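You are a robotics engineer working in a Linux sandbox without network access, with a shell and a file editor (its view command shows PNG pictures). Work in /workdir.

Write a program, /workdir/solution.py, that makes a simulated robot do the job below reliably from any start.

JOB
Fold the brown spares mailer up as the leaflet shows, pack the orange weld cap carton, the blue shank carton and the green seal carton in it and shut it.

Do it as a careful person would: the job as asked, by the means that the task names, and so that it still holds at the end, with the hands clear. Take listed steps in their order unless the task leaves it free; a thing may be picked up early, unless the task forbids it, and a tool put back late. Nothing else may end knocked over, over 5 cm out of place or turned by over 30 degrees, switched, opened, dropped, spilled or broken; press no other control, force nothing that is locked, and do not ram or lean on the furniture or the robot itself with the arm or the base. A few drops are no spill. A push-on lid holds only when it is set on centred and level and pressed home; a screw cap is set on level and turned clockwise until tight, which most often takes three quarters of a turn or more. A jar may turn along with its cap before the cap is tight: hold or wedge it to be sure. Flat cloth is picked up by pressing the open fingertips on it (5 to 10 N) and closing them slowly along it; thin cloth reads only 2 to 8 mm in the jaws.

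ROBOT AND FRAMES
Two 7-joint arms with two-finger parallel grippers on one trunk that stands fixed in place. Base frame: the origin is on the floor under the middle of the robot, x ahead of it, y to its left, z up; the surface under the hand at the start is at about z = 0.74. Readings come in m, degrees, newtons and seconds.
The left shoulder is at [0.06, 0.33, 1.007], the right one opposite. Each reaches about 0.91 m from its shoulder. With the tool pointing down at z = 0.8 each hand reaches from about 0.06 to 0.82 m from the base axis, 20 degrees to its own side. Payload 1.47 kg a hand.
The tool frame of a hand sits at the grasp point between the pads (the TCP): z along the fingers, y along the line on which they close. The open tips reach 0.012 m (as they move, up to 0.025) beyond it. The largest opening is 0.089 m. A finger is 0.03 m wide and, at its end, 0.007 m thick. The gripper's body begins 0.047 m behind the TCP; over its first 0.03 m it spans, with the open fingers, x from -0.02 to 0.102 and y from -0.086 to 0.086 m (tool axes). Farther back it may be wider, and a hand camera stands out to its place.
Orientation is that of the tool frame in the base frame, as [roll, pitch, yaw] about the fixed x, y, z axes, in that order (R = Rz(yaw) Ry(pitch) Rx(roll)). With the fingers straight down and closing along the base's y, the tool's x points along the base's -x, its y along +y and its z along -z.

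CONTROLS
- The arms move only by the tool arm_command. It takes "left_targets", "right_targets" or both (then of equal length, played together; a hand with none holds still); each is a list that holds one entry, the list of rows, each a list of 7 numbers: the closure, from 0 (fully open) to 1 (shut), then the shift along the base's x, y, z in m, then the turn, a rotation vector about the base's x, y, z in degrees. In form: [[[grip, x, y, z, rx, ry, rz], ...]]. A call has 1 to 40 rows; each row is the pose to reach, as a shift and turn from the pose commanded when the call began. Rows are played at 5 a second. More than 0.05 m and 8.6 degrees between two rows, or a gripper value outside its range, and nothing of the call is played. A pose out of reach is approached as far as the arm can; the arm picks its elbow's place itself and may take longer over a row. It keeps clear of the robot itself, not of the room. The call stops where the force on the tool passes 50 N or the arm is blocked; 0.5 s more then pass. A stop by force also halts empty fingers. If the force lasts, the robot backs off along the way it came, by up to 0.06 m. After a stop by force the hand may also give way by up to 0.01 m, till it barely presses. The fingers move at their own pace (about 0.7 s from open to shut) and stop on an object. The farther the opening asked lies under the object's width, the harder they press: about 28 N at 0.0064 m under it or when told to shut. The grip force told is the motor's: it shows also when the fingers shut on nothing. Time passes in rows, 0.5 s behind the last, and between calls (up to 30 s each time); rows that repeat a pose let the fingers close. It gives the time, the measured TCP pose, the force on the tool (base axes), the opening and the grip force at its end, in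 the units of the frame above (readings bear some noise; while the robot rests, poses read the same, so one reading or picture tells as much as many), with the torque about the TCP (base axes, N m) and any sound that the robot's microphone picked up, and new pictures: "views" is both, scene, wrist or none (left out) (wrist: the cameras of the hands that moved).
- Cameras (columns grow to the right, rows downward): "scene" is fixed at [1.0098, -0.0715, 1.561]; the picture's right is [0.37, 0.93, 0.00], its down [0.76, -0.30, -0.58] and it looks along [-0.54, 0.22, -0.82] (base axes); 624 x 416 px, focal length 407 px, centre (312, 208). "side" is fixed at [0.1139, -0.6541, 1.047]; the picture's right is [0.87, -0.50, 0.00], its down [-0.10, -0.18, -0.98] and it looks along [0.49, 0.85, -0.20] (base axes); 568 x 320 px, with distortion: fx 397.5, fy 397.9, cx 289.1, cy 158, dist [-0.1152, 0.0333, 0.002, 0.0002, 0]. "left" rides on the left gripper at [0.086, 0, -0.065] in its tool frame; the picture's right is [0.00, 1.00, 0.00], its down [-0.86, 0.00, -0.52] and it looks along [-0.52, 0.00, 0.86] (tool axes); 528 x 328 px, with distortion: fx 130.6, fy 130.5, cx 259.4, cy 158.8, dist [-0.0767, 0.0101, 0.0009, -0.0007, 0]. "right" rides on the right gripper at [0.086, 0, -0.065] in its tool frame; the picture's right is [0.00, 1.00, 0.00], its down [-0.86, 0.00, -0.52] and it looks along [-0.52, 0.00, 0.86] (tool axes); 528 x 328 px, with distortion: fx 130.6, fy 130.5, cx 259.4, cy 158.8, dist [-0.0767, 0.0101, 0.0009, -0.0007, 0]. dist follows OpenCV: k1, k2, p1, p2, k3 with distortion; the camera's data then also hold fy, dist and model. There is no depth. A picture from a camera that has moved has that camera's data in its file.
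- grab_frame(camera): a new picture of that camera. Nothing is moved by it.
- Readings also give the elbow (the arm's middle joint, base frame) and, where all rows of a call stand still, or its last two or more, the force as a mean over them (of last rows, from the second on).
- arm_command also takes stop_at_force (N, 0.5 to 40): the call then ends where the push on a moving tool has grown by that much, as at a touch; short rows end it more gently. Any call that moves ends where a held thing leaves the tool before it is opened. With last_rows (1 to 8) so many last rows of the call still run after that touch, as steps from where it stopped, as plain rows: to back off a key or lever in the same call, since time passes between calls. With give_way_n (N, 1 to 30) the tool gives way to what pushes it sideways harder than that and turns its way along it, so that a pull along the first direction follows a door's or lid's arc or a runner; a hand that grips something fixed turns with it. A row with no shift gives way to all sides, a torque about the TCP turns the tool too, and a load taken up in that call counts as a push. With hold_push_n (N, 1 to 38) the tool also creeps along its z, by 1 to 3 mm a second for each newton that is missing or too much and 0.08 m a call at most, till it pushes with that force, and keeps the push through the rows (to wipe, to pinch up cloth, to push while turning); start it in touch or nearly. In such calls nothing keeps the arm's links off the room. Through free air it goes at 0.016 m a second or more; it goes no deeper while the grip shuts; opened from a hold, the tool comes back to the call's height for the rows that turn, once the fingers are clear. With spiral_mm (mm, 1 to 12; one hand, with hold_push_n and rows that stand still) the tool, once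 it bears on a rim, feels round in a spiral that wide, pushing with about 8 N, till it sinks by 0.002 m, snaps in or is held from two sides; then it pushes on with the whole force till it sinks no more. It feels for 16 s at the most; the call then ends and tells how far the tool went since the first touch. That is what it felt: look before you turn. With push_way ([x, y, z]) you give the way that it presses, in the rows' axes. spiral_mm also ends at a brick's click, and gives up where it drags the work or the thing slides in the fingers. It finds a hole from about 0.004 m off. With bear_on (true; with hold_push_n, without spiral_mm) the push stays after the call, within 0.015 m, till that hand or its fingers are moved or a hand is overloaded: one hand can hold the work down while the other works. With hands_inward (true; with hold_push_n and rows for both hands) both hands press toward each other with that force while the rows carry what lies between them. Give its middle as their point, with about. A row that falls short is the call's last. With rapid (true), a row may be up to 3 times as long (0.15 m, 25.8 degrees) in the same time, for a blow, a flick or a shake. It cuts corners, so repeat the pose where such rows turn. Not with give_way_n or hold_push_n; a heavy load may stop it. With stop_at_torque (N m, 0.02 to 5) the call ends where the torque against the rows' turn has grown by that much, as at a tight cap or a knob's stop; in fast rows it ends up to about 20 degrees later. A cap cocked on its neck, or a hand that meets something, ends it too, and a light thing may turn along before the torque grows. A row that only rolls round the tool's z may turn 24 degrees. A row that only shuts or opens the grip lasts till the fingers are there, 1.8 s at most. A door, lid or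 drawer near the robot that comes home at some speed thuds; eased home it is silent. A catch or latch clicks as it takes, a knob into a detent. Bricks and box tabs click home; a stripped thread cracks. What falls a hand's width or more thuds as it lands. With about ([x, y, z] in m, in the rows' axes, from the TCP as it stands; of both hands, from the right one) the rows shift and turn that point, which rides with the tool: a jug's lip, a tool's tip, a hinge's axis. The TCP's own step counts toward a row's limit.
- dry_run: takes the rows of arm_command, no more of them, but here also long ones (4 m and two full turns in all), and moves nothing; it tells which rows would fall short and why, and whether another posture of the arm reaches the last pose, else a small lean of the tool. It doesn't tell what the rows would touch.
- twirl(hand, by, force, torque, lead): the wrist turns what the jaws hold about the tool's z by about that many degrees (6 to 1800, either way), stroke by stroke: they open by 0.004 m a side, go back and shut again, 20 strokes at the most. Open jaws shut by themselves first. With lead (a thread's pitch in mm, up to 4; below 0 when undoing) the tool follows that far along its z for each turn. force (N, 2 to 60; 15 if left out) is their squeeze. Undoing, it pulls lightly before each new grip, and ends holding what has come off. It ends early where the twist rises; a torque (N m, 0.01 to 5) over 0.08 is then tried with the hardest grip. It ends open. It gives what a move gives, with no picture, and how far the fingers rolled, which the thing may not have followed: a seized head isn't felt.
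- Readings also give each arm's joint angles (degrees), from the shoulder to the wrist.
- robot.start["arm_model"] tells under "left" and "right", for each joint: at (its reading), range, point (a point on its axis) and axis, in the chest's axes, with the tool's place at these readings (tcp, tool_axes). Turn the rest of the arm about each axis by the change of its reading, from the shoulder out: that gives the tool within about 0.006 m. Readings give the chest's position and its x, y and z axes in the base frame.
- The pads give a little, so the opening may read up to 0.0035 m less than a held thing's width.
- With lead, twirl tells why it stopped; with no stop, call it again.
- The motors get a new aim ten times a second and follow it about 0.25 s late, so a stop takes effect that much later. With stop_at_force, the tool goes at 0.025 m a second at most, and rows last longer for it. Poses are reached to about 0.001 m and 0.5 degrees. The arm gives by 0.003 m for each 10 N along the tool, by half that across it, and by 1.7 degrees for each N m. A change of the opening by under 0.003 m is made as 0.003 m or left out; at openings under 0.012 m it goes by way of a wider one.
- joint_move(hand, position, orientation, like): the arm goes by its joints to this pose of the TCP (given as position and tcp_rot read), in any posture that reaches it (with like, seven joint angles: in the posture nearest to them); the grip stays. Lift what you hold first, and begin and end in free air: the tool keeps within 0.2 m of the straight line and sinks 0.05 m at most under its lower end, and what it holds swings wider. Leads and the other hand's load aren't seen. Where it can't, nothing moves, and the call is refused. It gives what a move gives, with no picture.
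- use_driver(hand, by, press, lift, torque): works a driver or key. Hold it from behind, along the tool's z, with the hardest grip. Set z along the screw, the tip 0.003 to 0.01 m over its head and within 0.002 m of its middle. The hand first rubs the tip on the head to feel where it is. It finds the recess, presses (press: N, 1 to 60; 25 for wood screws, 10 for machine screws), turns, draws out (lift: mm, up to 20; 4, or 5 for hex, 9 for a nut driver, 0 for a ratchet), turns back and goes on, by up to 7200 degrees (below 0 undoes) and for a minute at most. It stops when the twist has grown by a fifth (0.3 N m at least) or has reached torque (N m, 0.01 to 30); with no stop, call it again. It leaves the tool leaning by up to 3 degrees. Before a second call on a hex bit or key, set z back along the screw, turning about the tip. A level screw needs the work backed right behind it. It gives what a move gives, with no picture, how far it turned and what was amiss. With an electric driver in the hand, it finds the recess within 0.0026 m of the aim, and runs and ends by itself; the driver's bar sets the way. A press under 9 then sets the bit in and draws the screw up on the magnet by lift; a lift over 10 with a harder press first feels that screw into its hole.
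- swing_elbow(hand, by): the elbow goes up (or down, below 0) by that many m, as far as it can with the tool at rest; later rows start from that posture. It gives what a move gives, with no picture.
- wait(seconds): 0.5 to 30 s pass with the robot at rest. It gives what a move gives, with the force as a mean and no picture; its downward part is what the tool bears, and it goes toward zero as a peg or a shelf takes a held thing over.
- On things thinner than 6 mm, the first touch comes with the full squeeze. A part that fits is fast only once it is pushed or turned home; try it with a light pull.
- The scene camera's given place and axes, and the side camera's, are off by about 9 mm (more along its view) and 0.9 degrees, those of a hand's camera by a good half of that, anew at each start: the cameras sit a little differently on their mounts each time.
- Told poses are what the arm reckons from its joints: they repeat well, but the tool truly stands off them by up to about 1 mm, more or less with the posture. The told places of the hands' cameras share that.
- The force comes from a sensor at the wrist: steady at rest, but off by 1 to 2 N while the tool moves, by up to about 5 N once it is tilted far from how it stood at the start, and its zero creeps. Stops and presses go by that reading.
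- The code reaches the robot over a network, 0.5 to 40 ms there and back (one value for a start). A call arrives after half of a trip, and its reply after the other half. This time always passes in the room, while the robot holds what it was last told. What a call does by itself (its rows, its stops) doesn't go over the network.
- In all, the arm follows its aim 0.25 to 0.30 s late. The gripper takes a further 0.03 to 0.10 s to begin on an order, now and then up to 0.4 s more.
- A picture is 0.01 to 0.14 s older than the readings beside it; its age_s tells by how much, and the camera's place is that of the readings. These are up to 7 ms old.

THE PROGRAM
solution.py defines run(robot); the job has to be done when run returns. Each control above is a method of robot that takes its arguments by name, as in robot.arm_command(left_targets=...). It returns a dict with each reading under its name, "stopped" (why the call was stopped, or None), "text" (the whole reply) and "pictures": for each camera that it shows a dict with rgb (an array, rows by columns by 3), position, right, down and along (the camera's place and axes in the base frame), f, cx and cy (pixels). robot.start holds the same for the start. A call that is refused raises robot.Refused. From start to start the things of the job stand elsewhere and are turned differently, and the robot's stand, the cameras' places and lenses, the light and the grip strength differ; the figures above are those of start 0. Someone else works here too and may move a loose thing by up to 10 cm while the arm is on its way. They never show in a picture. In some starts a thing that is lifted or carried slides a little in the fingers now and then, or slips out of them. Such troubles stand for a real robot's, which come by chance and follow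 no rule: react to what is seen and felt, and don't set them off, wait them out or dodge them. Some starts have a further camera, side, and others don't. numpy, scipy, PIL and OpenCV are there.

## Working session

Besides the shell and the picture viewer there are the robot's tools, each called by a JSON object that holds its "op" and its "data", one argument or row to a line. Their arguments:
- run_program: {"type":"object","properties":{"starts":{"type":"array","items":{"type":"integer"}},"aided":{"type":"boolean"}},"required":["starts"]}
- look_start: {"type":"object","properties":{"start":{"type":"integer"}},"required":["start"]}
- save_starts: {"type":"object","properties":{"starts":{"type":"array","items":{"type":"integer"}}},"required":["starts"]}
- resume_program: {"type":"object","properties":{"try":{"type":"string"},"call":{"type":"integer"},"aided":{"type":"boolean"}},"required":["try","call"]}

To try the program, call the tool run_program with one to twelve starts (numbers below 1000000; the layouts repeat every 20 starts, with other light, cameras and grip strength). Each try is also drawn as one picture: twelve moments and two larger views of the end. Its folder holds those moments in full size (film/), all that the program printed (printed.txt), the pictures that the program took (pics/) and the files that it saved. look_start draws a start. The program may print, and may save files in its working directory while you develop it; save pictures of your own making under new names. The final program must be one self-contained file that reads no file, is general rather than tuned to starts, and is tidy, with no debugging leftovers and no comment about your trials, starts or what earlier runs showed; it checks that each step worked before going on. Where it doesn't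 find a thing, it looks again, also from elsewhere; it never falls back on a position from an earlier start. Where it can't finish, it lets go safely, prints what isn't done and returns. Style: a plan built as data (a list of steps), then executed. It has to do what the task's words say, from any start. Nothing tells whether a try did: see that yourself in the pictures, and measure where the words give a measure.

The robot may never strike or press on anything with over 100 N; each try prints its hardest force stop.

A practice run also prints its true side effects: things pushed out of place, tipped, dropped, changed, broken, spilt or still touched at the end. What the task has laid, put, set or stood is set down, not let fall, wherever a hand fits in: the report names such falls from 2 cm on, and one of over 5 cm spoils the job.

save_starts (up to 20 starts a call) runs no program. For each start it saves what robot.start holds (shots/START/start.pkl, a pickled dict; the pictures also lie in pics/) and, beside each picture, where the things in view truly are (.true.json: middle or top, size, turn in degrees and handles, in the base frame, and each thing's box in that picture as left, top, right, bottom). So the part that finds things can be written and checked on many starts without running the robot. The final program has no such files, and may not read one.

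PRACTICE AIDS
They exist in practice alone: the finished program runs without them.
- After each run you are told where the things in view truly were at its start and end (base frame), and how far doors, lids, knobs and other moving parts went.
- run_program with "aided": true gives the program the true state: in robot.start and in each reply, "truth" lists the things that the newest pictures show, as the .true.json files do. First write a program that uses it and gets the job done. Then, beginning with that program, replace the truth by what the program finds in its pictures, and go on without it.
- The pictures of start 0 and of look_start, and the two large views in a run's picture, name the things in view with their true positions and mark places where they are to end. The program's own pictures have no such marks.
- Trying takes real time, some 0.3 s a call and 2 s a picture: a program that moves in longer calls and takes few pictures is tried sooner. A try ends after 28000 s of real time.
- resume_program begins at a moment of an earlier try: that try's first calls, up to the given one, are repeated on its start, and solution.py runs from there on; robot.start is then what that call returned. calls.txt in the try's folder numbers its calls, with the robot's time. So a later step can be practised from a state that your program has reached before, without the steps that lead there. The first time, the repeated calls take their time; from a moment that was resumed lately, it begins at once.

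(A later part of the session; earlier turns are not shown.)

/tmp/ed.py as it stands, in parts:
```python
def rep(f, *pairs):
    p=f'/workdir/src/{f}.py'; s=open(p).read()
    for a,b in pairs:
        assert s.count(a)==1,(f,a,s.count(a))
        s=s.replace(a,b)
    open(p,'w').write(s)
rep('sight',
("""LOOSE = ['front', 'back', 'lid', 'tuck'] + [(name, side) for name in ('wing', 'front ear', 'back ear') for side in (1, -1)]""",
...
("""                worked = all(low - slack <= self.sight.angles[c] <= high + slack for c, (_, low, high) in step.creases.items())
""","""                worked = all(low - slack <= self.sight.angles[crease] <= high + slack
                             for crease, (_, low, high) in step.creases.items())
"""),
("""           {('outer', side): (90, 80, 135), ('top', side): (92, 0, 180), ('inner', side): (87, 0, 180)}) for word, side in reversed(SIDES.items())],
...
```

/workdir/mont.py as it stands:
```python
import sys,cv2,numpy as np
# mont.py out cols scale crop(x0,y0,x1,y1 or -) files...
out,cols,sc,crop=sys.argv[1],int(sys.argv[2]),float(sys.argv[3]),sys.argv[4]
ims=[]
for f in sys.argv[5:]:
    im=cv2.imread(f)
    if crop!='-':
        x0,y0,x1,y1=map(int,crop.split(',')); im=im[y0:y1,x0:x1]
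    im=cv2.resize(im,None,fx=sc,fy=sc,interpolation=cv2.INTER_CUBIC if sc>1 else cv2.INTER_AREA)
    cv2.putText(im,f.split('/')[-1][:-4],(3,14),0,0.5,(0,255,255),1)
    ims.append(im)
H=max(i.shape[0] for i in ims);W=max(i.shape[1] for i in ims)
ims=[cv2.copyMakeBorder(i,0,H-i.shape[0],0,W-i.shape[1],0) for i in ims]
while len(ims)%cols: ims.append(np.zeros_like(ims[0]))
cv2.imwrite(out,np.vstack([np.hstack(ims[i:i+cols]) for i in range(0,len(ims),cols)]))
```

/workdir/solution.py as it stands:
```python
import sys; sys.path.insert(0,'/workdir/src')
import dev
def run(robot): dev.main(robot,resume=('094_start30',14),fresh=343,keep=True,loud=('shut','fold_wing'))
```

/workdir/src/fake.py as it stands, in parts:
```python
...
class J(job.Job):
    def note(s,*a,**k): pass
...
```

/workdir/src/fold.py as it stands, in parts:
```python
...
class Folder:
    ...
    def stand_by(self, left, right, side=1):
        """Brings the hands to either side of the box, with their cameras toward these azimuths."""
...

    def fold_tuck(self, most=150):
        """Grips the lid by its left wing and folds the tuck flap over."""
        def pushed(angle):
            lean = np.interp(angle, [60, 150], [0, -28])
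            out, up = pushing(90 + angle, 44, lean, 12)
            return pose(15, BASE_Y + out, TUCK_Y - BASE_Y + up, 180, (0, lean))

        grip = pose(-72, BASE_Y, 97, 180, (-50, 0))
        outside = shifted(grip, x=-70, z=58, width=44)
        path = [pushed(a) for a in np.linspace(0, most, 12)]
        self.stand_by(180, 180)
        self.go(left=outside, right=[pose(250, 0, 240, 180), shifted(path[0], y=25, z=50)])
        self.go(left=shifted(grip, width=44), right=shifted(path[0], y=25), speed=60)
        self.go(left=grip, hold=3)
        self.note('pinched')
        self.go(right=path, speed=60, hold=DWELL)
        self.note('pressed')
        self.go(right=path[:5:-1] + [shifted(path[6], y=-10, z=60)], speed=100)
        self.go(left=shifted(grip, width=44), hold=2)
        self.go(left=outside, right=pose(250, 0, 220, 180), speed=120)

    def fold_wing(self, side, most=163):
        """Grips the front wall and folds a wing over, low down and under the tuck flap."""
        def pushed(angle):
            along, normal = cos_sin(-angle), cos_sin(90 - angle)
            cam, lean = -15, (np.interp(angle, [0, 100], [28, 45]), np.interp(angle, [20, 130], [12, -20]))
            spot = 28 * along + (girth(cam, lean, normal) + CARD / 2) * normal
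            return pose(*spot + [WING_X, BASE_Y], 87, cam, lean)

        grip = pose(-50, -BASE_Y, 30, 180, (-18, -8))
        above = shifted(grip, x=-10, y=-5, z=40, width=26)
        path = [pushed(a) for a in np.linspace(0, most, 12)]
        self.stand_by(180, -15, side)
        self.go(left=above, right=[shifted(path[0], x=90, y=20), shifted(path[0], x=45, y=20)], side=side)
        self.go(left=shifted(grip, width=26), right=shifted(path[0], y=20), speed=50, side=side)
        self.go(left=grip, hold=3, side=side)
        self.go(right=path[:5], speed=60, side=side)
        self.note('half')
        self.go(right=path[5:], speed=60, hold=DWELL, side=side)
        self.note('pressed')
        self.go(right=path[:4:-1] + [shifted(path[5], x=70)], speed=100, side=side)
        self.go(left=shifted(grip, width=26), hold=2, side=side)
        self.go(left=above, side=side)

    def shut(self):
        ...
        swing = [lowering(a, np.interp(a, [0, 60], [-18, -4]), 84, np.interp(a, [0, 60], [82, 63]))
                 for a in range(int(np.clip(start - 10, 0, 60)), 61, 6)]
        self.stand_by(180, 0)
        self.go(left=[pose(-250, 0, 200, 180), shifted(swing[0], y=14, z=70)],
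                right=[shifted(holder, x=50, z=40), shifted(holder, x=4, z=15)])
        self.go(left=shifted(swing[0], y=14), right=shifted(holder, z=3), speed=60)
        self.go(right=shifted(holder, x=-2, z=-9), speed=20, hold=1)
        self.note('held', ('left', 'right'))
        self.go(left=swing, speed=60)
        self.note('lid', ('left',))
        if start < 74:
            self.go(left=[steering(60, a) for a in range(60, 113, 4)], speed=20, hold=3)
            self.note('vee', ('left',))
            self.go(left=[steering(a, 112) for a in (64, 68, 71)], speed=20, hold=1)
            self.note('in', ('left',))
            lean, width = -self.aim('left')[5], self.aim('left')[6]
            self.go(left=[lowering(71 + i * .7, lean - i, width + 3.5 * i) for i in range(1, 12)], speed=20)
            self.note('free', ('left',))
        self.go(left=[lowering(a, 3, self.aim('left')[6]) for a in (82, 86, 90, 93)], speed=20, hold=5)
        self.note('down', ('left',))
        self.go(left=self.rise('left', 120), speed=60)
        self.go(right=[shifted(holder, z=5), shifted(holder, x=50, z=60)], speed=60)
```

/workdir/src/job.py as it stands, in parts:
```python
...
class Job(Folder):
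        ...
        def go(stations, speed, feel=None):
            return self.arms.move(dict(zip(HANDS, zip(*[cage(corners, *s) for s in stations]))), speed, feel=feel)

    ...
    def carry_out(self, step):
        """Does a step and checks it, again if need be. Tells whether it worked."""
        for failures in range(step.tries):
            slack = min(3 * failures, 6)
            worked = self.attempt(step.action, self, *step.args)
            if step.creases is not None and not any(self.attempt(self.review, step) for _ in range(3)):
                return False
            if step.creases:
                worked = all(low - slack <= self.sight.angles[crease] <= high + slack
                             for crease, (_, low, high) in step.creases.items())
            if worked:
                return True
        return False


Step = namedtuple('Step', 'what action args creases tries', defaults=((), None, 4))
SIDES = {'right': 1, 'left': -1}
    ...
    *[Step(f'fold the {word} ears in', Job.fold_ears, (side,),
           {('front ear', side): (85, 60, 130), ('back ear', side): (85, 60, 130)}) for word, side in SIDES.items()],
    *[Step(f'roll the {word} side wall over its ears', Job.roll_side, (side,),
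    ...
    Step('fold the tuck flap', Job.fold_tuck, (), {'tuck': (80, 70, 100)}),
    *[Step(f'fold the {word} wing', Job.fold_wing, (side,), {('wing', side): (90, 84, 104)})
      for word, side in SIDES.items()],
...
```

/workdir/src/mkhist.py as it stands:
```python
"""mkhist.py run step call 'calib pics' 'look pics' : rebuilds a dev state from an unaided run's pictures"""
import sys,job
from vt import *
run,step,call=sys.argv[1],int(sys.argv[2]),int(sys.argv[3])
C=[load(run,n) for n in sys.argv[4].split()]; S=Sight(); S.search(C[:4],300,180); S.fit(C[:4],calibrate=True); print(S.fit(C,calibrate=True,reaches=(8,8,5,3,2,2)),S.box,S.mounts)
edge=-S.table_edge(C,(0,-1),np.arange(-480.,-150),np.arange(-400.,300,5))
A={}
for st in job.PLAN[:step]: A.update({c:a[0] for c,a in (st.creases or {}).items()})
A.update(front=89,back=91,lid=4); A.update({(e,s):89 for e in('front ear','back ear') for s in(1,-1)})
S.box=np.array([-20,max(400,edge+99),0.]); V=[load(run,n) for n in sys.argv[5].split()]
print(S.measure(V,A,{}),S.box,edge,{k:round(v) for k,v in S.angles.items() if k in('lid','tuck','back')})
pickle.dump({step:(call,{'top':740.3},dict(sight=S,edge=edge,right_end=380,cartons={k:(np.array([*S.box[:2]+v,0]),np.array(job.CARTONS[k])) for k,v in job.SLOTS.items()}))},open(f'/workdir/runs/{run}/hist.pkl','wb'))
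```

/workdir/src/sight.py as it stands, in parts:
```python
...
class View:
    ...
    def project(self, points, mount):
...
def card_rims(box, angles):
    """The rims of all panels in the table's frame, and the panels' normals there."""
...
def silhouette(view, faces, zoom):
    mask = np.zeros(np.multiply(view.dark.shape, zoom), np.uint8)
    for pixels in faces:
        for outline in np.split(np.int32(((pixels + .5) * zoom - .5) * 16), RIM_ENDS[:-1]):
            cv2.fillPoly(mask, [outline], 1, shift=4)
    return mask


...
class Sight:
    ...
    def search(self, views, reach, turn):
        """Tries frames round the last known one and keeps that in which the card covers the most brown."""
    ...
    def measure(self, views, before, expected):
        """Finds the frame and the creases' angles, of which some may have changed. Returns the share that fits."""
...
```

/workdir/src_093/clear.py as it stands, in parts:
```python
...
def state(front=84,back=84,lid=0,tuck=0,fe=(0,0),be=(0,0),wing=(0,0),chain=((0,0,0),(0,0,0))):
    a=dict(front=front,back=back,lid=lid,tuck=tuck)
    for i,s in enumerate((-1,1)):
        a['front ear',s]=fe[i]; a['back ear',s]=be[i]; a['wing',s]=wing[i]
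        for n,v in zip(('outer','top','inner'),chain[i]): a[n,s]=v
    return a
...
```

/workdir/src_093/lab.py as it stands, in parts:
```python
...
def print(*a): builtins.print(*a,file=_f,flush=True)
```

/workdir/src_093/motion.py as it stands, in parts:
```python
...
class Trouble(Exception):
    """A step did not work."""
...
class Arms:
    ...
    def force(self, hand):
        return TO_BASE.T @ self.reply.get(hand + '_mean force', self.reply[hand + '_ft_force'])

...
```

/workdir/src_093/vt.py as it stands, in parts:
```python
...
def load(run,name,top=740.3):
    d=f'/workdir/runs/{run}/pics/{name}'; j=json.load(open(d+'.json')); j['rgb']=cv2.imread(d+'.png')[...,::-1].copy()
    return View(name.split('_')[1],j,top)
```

```bash
cd /workdir && d=$(ls -d runs/* | tail -1); cut -c1-190 $d/log.txt; ls $d/*.pkl
```

```text
[350] q=0.93 [-44 439   1]  rw=65/64
[358] q=0.95 [-43 439   1]  rw=65/64
==14 fold_wing @358
[364] half d[-1.5  3.3  1. ] t3 rw=64 front=87 back=91 | l e[-0.7  0.  -0.2] F[-0.9 -1.1  3.1] w3.3/22.3 r e[ 0.4  0.5 -0.4] F[-0.1 -0.3 -0.5]
[366] pressed d[-2.5  4.3  2. ] t1 rw=148 front=85 lid=-3 tuck=80 back=89 | l e[-1.   0.3 -0.4] F[-1.8  0.5  2.3] w3.3/22.3 r e[0.7 0.1 0.2] F[ 1.2 -1.4 -1.1]
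[377] q=0.95 [-46 442   2]  rw=87/86
==15 fold_wing @377
[383] half d[ 0.7  1.5 -0.4] t5 lw=27 front=89 rw=86 lid=9 back=92 | l e[-1.4  1.3  0.9] F[-0.7  2.   1.7] r e[-0.3 -0.9 -0.3] F[-0.1 -2.8 -0.6] w3.3/22.4
[385] pressed d[ 2.7  4.5 -1.4] t1 lw=148 front=86 lid=-3 tuck=80 back=89 | l e[-0.5  0.   0.1] F[-1.4 -1.4  0.2] r e[ 0.3  0.3 -0.3] F[ 2.2 -0.4  0. ] w3.3/22.1
[396] q=0.92 [-44 446   1]  lw=88/86
==16 shut @396
[402] held d[-0.5 -1.5 -0.4] t0 tuck=80 rw=86 lw=86 back=89 front=89 | l e[-0.7  0.4 -0.7] F[ 0.3 -0.5  0.4] w84.5/0.1 r e[-0.4  1.7  7.4] F[ 3.8 -3.8 14.5] w74.4/6.4
[404] lid tuck=80 rw=89 lid=55 front=89 lw=88 back=92 | l e[0.3 0.4 1.4] F[-0.3  0.   3.7] w84.7/1.0 r e[-0.3  1.9  7.4] F[ 3.9 -3.6 14.4] w73.9/6.6
[406] vee d[-0.5 -1.5 -0.4] t0 rw=89 tuck=116 lid=57 front=89 lw=88 back=91 | l e[ 0.1 -0.5  0.5] F[ 0.7 -2.7  2.9] w41.1/1.4 r e[-0.4  1.9  7.5] F[ 3.8 -3.5 14.2] w73.9/6.7
[408] in d[-0.5 -1.5 -0.4] t0 rw=89 tuck=117 lid=67 front=89 back=92 lw=88 | l e[-0.2  0.2  1.1] F[-0.1  1.1  2.6] w42.5/3.2 r e[-0.4  1.9  7.4] F[ 3.7 -3.5 14.2] w73.9/6.4
[410] free d[-0.5 -1.5 -0.4] t0 tuck=101 rw=89 front=89 lid=74 lw=88 back=92 | l e[-0.1  1.1  1.2] F[-0.6  0.4  3.6] w81.6/2.1 r e[-0.4  2.   7.5] F[ 3.9 -3.5 14.3] w73.9/6.5
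[412] down tuck=90 rw=89 front=89 lid=89 back=92 lw=89 | l e[-0.2  1.   1.7] F[-0.9  0.1  4.9] w81.6/2.2 r e[-0.4  2.   7.5] F[ 3.8 -3.3 14.1] w73.9/6.7
[419] q=0.95 [-45 444   1]  lid=90/89 tuck=80/90
== stop 99 @419
runs/099_start30/hist.pkl
runs/099_start30/look350.pkl
runs/099_start30/look358.pkl
runs/099_start30/look377.pkl
runs/099_start30/look396.pkl
runs/099_start30/look419.pkl
```

```bash
cd /workdir; tail -16 runs/094_start21/calls.txt | tr '\n' ';'; echo; grep -h "\] lid \|\] down " runs/0[5-8]*/log.txt | sed 's/.*\] \(lid\|down\) .*lid=\([0-9]*\).*| l \(e\[[^]]*\] F\[[^]]*\]\).*/\1 \2 \3/' | cut -c1-80 | head -20; printf "import sys; sys.path.insert(0,'/workdir/src')\nimport probe\ndef run(robot): probe.main(robot)\n" > solution.py
```

```text
367 779.7 s arm_command;368 783.2 s arm_command;369 785.7 s arm_command;370 787.3 s arm_command;371 790.2 s arm_command;372 794.6 s arm_command;373 796.5 s arm_command;374 799.8 s arm_command;375 802.5 s arm_command;376 804.3 s arm_command;377 805.5 s arm_command;378 807.3 s arm_command;379 810.2 s arm_command;380 811.7 s arm_command;381 811.7 s grab_frame;382 811.8 s grab_frame;
[163] down d[-1.2 -0.2  0.3] t0 lt=99 li=38 lo=90 rfe=90 lfe=90 rbe=90 lbe=90 fr
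[197] down d[ 1.7  1.1 -0.5] t0 lt=94 lo=90 li=87 rt=99 ri=36 ro=90 lfe=90 rfe=9
lid 53 e[0.7 0.6 1.9] F[0.9 3.4 1.9]
down 87 e[0.8 1.4 3. ] F[-0.7  0.3  4.7]
[221] down d[ 0.7 -0.3  0.7] t0 lt=99 li=40 lo=90 front=88 | l e[0.  0.1 0.7] F[
```

{"op": "resume_program", "data": {
  "try": "094_start21",
  "call": 375,
  "aided": true
}}

```text
start 21: the program ran to its end; ended at 803 s after 4 calls; force stops 0; side effects: spares mailer lid is still touched; spares mailer right side is still touched; spares mailer right roll is still touched; picture: runs/100_start21/film.png
truly, at the start (base frame, m): brown spares mailer middle [0.683, 0.064, 0.741], turned 57.0 degrees; orange weld cap carton middle [0.723, 0.292, 0.753], turned -73.0 degrees; brown spares mailer inside top [0.679, 0.066, 0.743], turned 57.0 degrees; blue shank carton middle [0.488, -0.12, 0.753], turned 30.0 degrees; green seal carton middle [0.585, 0.33, 0.75], turned 127.0 degrees; brown spares mailer right lid wing middle [0.603, 0.234, 0.741], turned to 0.0 degrees (shut 90.0, open 0.0); brown spares mailer tuck flap middle [0.488, 0.189, 0.741], turned to -0.0 degrees (shut 90.0, open 0.0); brown spares mailer lid middle [0.55, 0.149, 0.741], turned to -0.0 degrees (shut 90.0, open 0.0); brown spares mailer right back ear middle [0.678, 0.201, 0.741], turned to 0.0 degrees (shut 90.0, open 0.0); brown spares mailer back wall middle [0.616, 0.107, 0.741], turned to -0.0 degrees (shut 90.0, open 0.0); brown spares mailer left lid wing middle [0.495, 0.065, 0.741], turned to 0.0 degrees (shut 90.0, open 0.0); brown spares mailer right outer wall middle [0.747, 0.164, 0.741], turned to -0.0 degrees (shut 90.0, open 0.0); brown spares mailer right wall top middle [0.762, 0.188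, 0.741], turned to 0.0 degrees (shut 90.0, open 0.0); brown spares mailer right inner wall middle [0.778, 0.212, 0.741], turned to 0.0 degrees (shut 90.0, open 0.0); brown spares mailer left back ear middle [0.556, 0.01, 0.741], turned to 0.0 degrees (shut 90.0, open 0.0); brown spares mailer left inner wall middle [0.588, -0.085, 0.741], turned to 0.0 degrees (shut 90.0, open 0.0)
truly, at the end (base frame, m): brown spares mailer right wall top middle [0.483, -0.061, 0.792], turned to 92.6 degrees (shut 90.0, open 0.0); brown spares mailer tuck flap middle [0.433, 0.029, 0.773], turned to 92.6 degrees (shut 90.0, open 0.0); brown spares mailer right lid wing middle [0.482, -0.054, 0.776], turned to 88.8 degrees (shut 90.0, open 0.0); brown spares mailer right outer wall middle [0.483, -0.065, 0.767], turned to 90.5 degrees (shut 90.0, open 0.0); brown spares mailer front wall middle [0.43, 0.029, 0.767], turned to 89.1 degrees (shut 90.0, open 0.0); brown spares mailer lid middle [0.485, 0.028, 0.794], turned to 86.9 degrees (shut 90.0, open 0.0); brown spares mailer back wall middle [0.538, 0.027, 0.767], turned to 91.4 degrees (shut 90.0, open 0.0); brown spares mailer left lid wing middle [0.485, 0.11, 0.776], turned to 88.6 degrees (shut 90.0, open 0.0); brown spares mailer left front ear middle [0.455, 0.119, 0.766], turned to 89.5 degrees (shut 90.0, open 0.0); brown spares mailer left wall top middle [0.486, 0.118, 0.793], turned to 89.8 degrees (shut 90.0, open 0.0); brown spares mailer left inner wall middle [0.486, 0.114, 0.768], turned to 89.4 degrees (shut 90.0, open 0.0); brown spares mailer left outer wall middle [0.486, 0.121, 0.767], turned to 89.4 degrees (shut 90.0, open 0.0)
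truly, parts that move: brown spares mailer right lid wing turns from 90 (shut) to 0 (open) degrees: 0 at the start, 0 to 148.1 on the way, 88.8 at the end; brown spares mailer tuck flap turns from 90 (shut) to 0 (open) degrees: -0 at the start, -0 to 133.9 on the way, 92.6 at the end; brown spares mailer lid turns from 90 (shut) to 0 (open) degrees: -0 at the start, -2.5 to 86.9 on the way, 86.9 at the end; brown spares mailer right back ear turns from 90 (shut) to 0 (open) degrees: 0 at the start, -25.3 to 141.8 on the way, 90 at the end; brown spares mailer back wall turns from 90 (shut) to 0 (open) degrees: -0 at the start, -0 to 147.2 on the way, 91.4 at the end; brown spares mailer left lid wing turns from 90 (shut) to 0 (open) degrees: 0 at the start, -0.3 to 149.1 on the way, 88.6 at the end; brown spares mailer right outer wall turns from 90 (shut) to 0 (open) degrees: -0 at the start, -0 to 90.6 on the way, 90.5 at the end; brown spares mailer right wall top turns from 90 (shut) to 0 (open) degrees: 0 at the start, -0.1 to 99.1 on the way, 92.6 at the end
```

```bash
cd /workdir && for d in $(ls -d runs/* | tail -1); do echo $d; grep -v "^left_\|^le$" $d/log.txt; done; python3 mont.py v/m.png 2 1 - $(ls $d/pics/*_side.png $d/pics/*_scene.png | sort -t/ -k4 | tail -1; ls $d/pics/*_right.png | tail -1;  ls $d/pics/*_left.png | tail -1)
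```

```text
runs/100_start21
box [-28. 485.  -1.] 0 {'rt': 92.6, 'tuck': 92.6, 'rw': 88.8, 'ro': 90.5, 'ri': 86.6, 'front': 89.1, 'rfe': 90.0, 'rbe': 90.0, 'lid': 86.9, 'back': 91.4, 'lw': 88.6, 'lfe': 89.5, 'lt': 89.8, 'li': 89.4, 'lo': 89.4}
left [  15.5  -49.2   52.2 -179.8    0.    -3.5   81.9] F [-0.1  0.2  4. ] 1.7 [-2.5, 22.7, 44.2, 124.8, -28.8, 39.3, 150.7]
right [ 98.4  -0.3  49.8 360.5  30.3   0.2  73.9] F [ 2.2 -3.1 16.1] 5.5 [10.6, 16.0, 13.3, 131.1, 51.9, 31.0, 68.8]
t: 802.5
```

View /workdir/v/m.png

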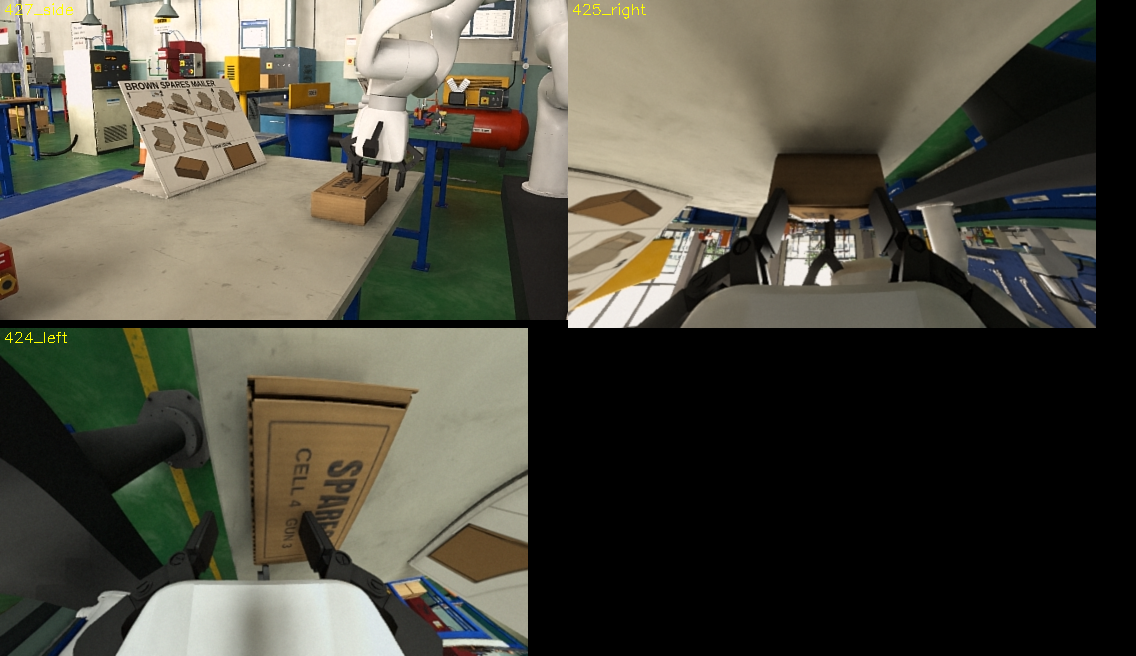

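```bash
cd /workdir && grep -h "^ top" runs/*/log.txt | awk '{print $2}' | sort -n | tr '\n' ' '; echo; cat > /tmp/ed3.py <<'EOF'
exec(open('/tmp/ed.py').read().split("rep('sight'")[0])
rep('fold',
("""        self.go(left=swing, speed=60)
        self.note('lid', ('left',))
""","""        unloaded = self.arms.force('left')
        self.go(left=swing, speed=60)
        self.note('lid', ('left',))
        if np.linalg.norm(self.arms.force('left') - unloaded) > 8:
            raise Trouble('the lid is stuck')
"""),
("for a in (82, 86, 90, 93)]","for a in (82, 86, 90, 96)]"),
("def fold_tuck(self, most=150):","def fold_tuck(self):"),("np.linspace(0, most, 12)]\n        self.stand_by(180, 180)","np.linspace(0, 150, 12)]\n        self.stand_by(180, 180)"),
("def fold_wing(self, side, most=163):","def fold_wing(self, side):"),("np.linspace(0, most, 12)]","np.linspace(0, 163, 12)]"))
rep('job',("(90, 84, 104)","(90, 82, 104)"))
EOF
python3 /tmp/ed3.py; cat > src/obs.py <<'EOF'
"""which wrong angles would the checks notice? renders the model as evidence in the real look views"""
from vt import *
import job,copy
from clear import state
run='094_start30'; S=pickle.load(open(f'/workdir/runs/{run}/hist.pkl','rb'))[14][2]['sight']
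def fake(v,box,ang):
    v=copy.copy(v); m=silhouette(v,[v.project(card_rims(box,ang)[0],S.mounts[v.hand])],1)>0
    v.evidence=np.where(v.dark,0,np.where(m,1,-1)).astype(np.float32); v.card=cv2.GaussianBlur(np.float32(m)*.3,(3,3),.6); return v
low=[load(run,n) for n in ('362_left','363_right')]; tall=[load(run,n) for n in ('376_left','377_right')]; box=S.box.copy()
F=((90,92,87),(90,92,87))
for V,base,c,exp,tries in ((low,state(85,40),'front',85,(30,50,62)),(low,state(85,85),'back',85,(50,62)),
   (low,state(85,85,fe=(0,85),be=(0,85)),('front ear',1),85,(0,25,40,50,60)),(low,state(85,85,fe=(0,85),be=(0,85)),('back ear',1),85,(0,25,40,50,60)),
   (low,state(85,85,fe=(85,85),be=(85,85)),('front ear',-1),85,(0,25,40,50,60)),(low,state(85,85,fe=(85,85),be=(85,85)),('back ear',-1),85,(0,25,40,50,60)),
   (tall,state(89,91,5,80,(89,89),(89,89),chain=F),'tuck',80,(0,40,55,65)),(low,state(89,91,90,90,(89,89),(89,89),(88,88),chain=F),'lid',90,(55,70,78,82))):
    o=[]
    for t in tries:
        S.box=box.copy(); S.measure([fake(v,box,{**base,c:t}) for v in V],{**base,c:0},{c:exp}); o.append(f'{t}->{S.angles[c]:.0f}')
    print(c,*o,flush=True)
EOF
cd src && timeout 560 python3 obs.py
```

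```text
739.9 740.0 740.1 740.2 740.2 740.3 740.3 740.3 740.3 740.3 740.3 740.4 740.4 740.4 740.4 740.4 740.4 740.4 740.5 740.5 740.5 740.5 740.5 740.6 740.6 740.6 740.7 740.8 740.8 740.8 740.8 740.9 
front 30->31 50->49 62->61
back 50->50 62->62
('front ear', 1) 0->1 25->85 40->85 50->80 60->76
('back ear', 1) 0->-0 25->85 40->81 50->80 60->76
('front ear', -1) 0->1 25->85 40->84 50->84 60->84
('back ear', -1) 0->1 25->85 40->80 50->80 60->80
tuck 0->-1 40->39 55->55 65->64
lid 55->55 70->70 78->78 82->82
```

```bash
cd /workdir && python3 - <<'EOF'
import glob,re,numpy as np
o=[]
for f in sorted(glob.glob('runs/07[3-9]*/log.txt')+glob.glob('runs/08*/log.txt')):
    k=None; last=None
    for l in open(f):
        m=re.match(r'==(\d+)',l)
        if m: k=int(m.group(1))
        m=re.search(r'q=\S+ \[([^]]*)\]',l)
        if m:
            b=np.array(m.group(1).split(),float)
            if k in (6,7) and last is not None: o.append(str((b-last).astype(int).tolist()).replace(' ',''))
            last=b
print(*o)
EOF
```

```text
[-1,2,0] [0,0,0] [-1,2,0] [5,10,-3] [-2,2,1] [1,1,-1] [-1,1,0] [1,0,0] [0,2,0] [0,0,0] [-1,0,0] [1,1,0] [-1,3,0] [0,0,0] [-1,1,0] [1,0,0] [-1,2,1] [0,0,0] [-1,0,1] [1,1,-1] [-1,3,1] [0,0,-1] [-1,2,1] [0,1,-1]
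```

```bash
cd /workdir && cat > /tmp/ed4.py <<'EOF'
exec(open('/tmp/ed.py').read().split("rep('sight'")[0])
rep('job',
('''        """Does a step and checks it, again if need be. Tells whether it worked."""
        for failures in range(step.tries):
            slack = min(3 * failures, 6)
''','''        """Does a step and checks it, again if need be. Tells whether it worked.

        A fold that cannot be seen well counts only if the box has not drifted away from the finger."""
        for failures in range(step.tries):
            slack, before = min(3 * failures, 6), self.sight.box
'''),
("""                worked = all(low - slack <= self.sight.angles[crease] <= high + slack
                             for crease, (_, low, high) in step.creases.items())
""","""                stayed = np.hypot(*(self.sight.box - before)[:2]) < step.drift + 3 * slack
                worked = stayed and all(low - slack <= self.sight.angles[crease] <= high + slack
                                        for crease, (_, low, high) in step.creases.items())
"""),
("'what action args creases tries', defaults=((), None, 4))","'what action args creases tries drift', defaults=((), None, 4, np.inf))"),
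("""('back ear', side): (85, 60, 130)}) for word, side in SIDES.items()],""","""('back ear', side): (85, 60, 130)}, drift=13)
      for word, side in SIDES.items()],"""))
EOF
python3 /tmp/ed4.py && ./B && tail -42 solution.py && rm -rf src_101 && cp -r src src_101
```

```text
1348 lines, longest 120
            if step.creases is not None and not any(self.attempt(self.review, step) for _ in range(3)):
                return False
            if step.creases:
                stayed = np.hypot(*(self.sight.box - before)[:2]) < step.drift + 3 * slack
                worked = stayed and all(low - slack <= self.sight.angles[crease] <= high + slack
                                        for crease, (_, low, high) in step.creases.items())
            if worked:
                return True
        return False


Step = namedtuple('Step', 'what action args creases tries drift', defaults=((), None, 4, np.inf))
SIDES = {'right': 1, 'left': -1}

PLAN = [
    Step('find the blank and the table', Job.survey),
    Step('calibrate the cameras and find the cartons', Job.calibrate),
    Step('crease the back wall', Job.at_edge, (Job.crease_back,), {'back': (40, 25, 110)}),
    Step('stand the front wall up', Job.at_edge, (Job.stand_front,), {'front': (85, 70, 105)}),
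    Step('stand the back wall up', Job.stand_back, (), {'back': (85, 70, 105)}),
    Step('push the box away from the edge', Job.square_up, (), {}),
    *[Step(f'fold the {word} ears in', Job.fold_ears, (side,),
           {('front ear', side): (85, 60, 130), ('back ear', side): (85, 60, 130)}, drift=13)
      for word, side in SIDES.items()],
    *[Step(f'roll the {word} side wall over its ears', Job.roll_side, (side,),
           {('outer', side): (90, 80, 135), ('top', side): (92, 0, 180), ('inner', side): (87, 0, 180)})
      for word, side in reversed(SIDES.items())],
    *[Step(f'pack the {name} carton', Job.pack, (name,), {}, tries=10) for name in SLOTS],
    Step('fold the tuck flap', Job.fold_tuck, (), {'tuck': (80, 70, 100)}),
    *[Step(f'fold the {word} wing', Job.fold_wing, (side,), {('wing', side): (90, 82, 104)})
      for word, side in SIDES.items()],
    Step('shut the lid', Job.shut, (), {'lid': (90, 85, 130)}),
]


def run(robot):
    job = Job(robot)
    for done, step in enumerate(PLAN):
        if not job.carry_out(step):
            print('Not done: ' + '; '.join(left.what for left in PLAN[done:]) + '.')
            return
    print('The mailer is folded, packed and shut.')
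```

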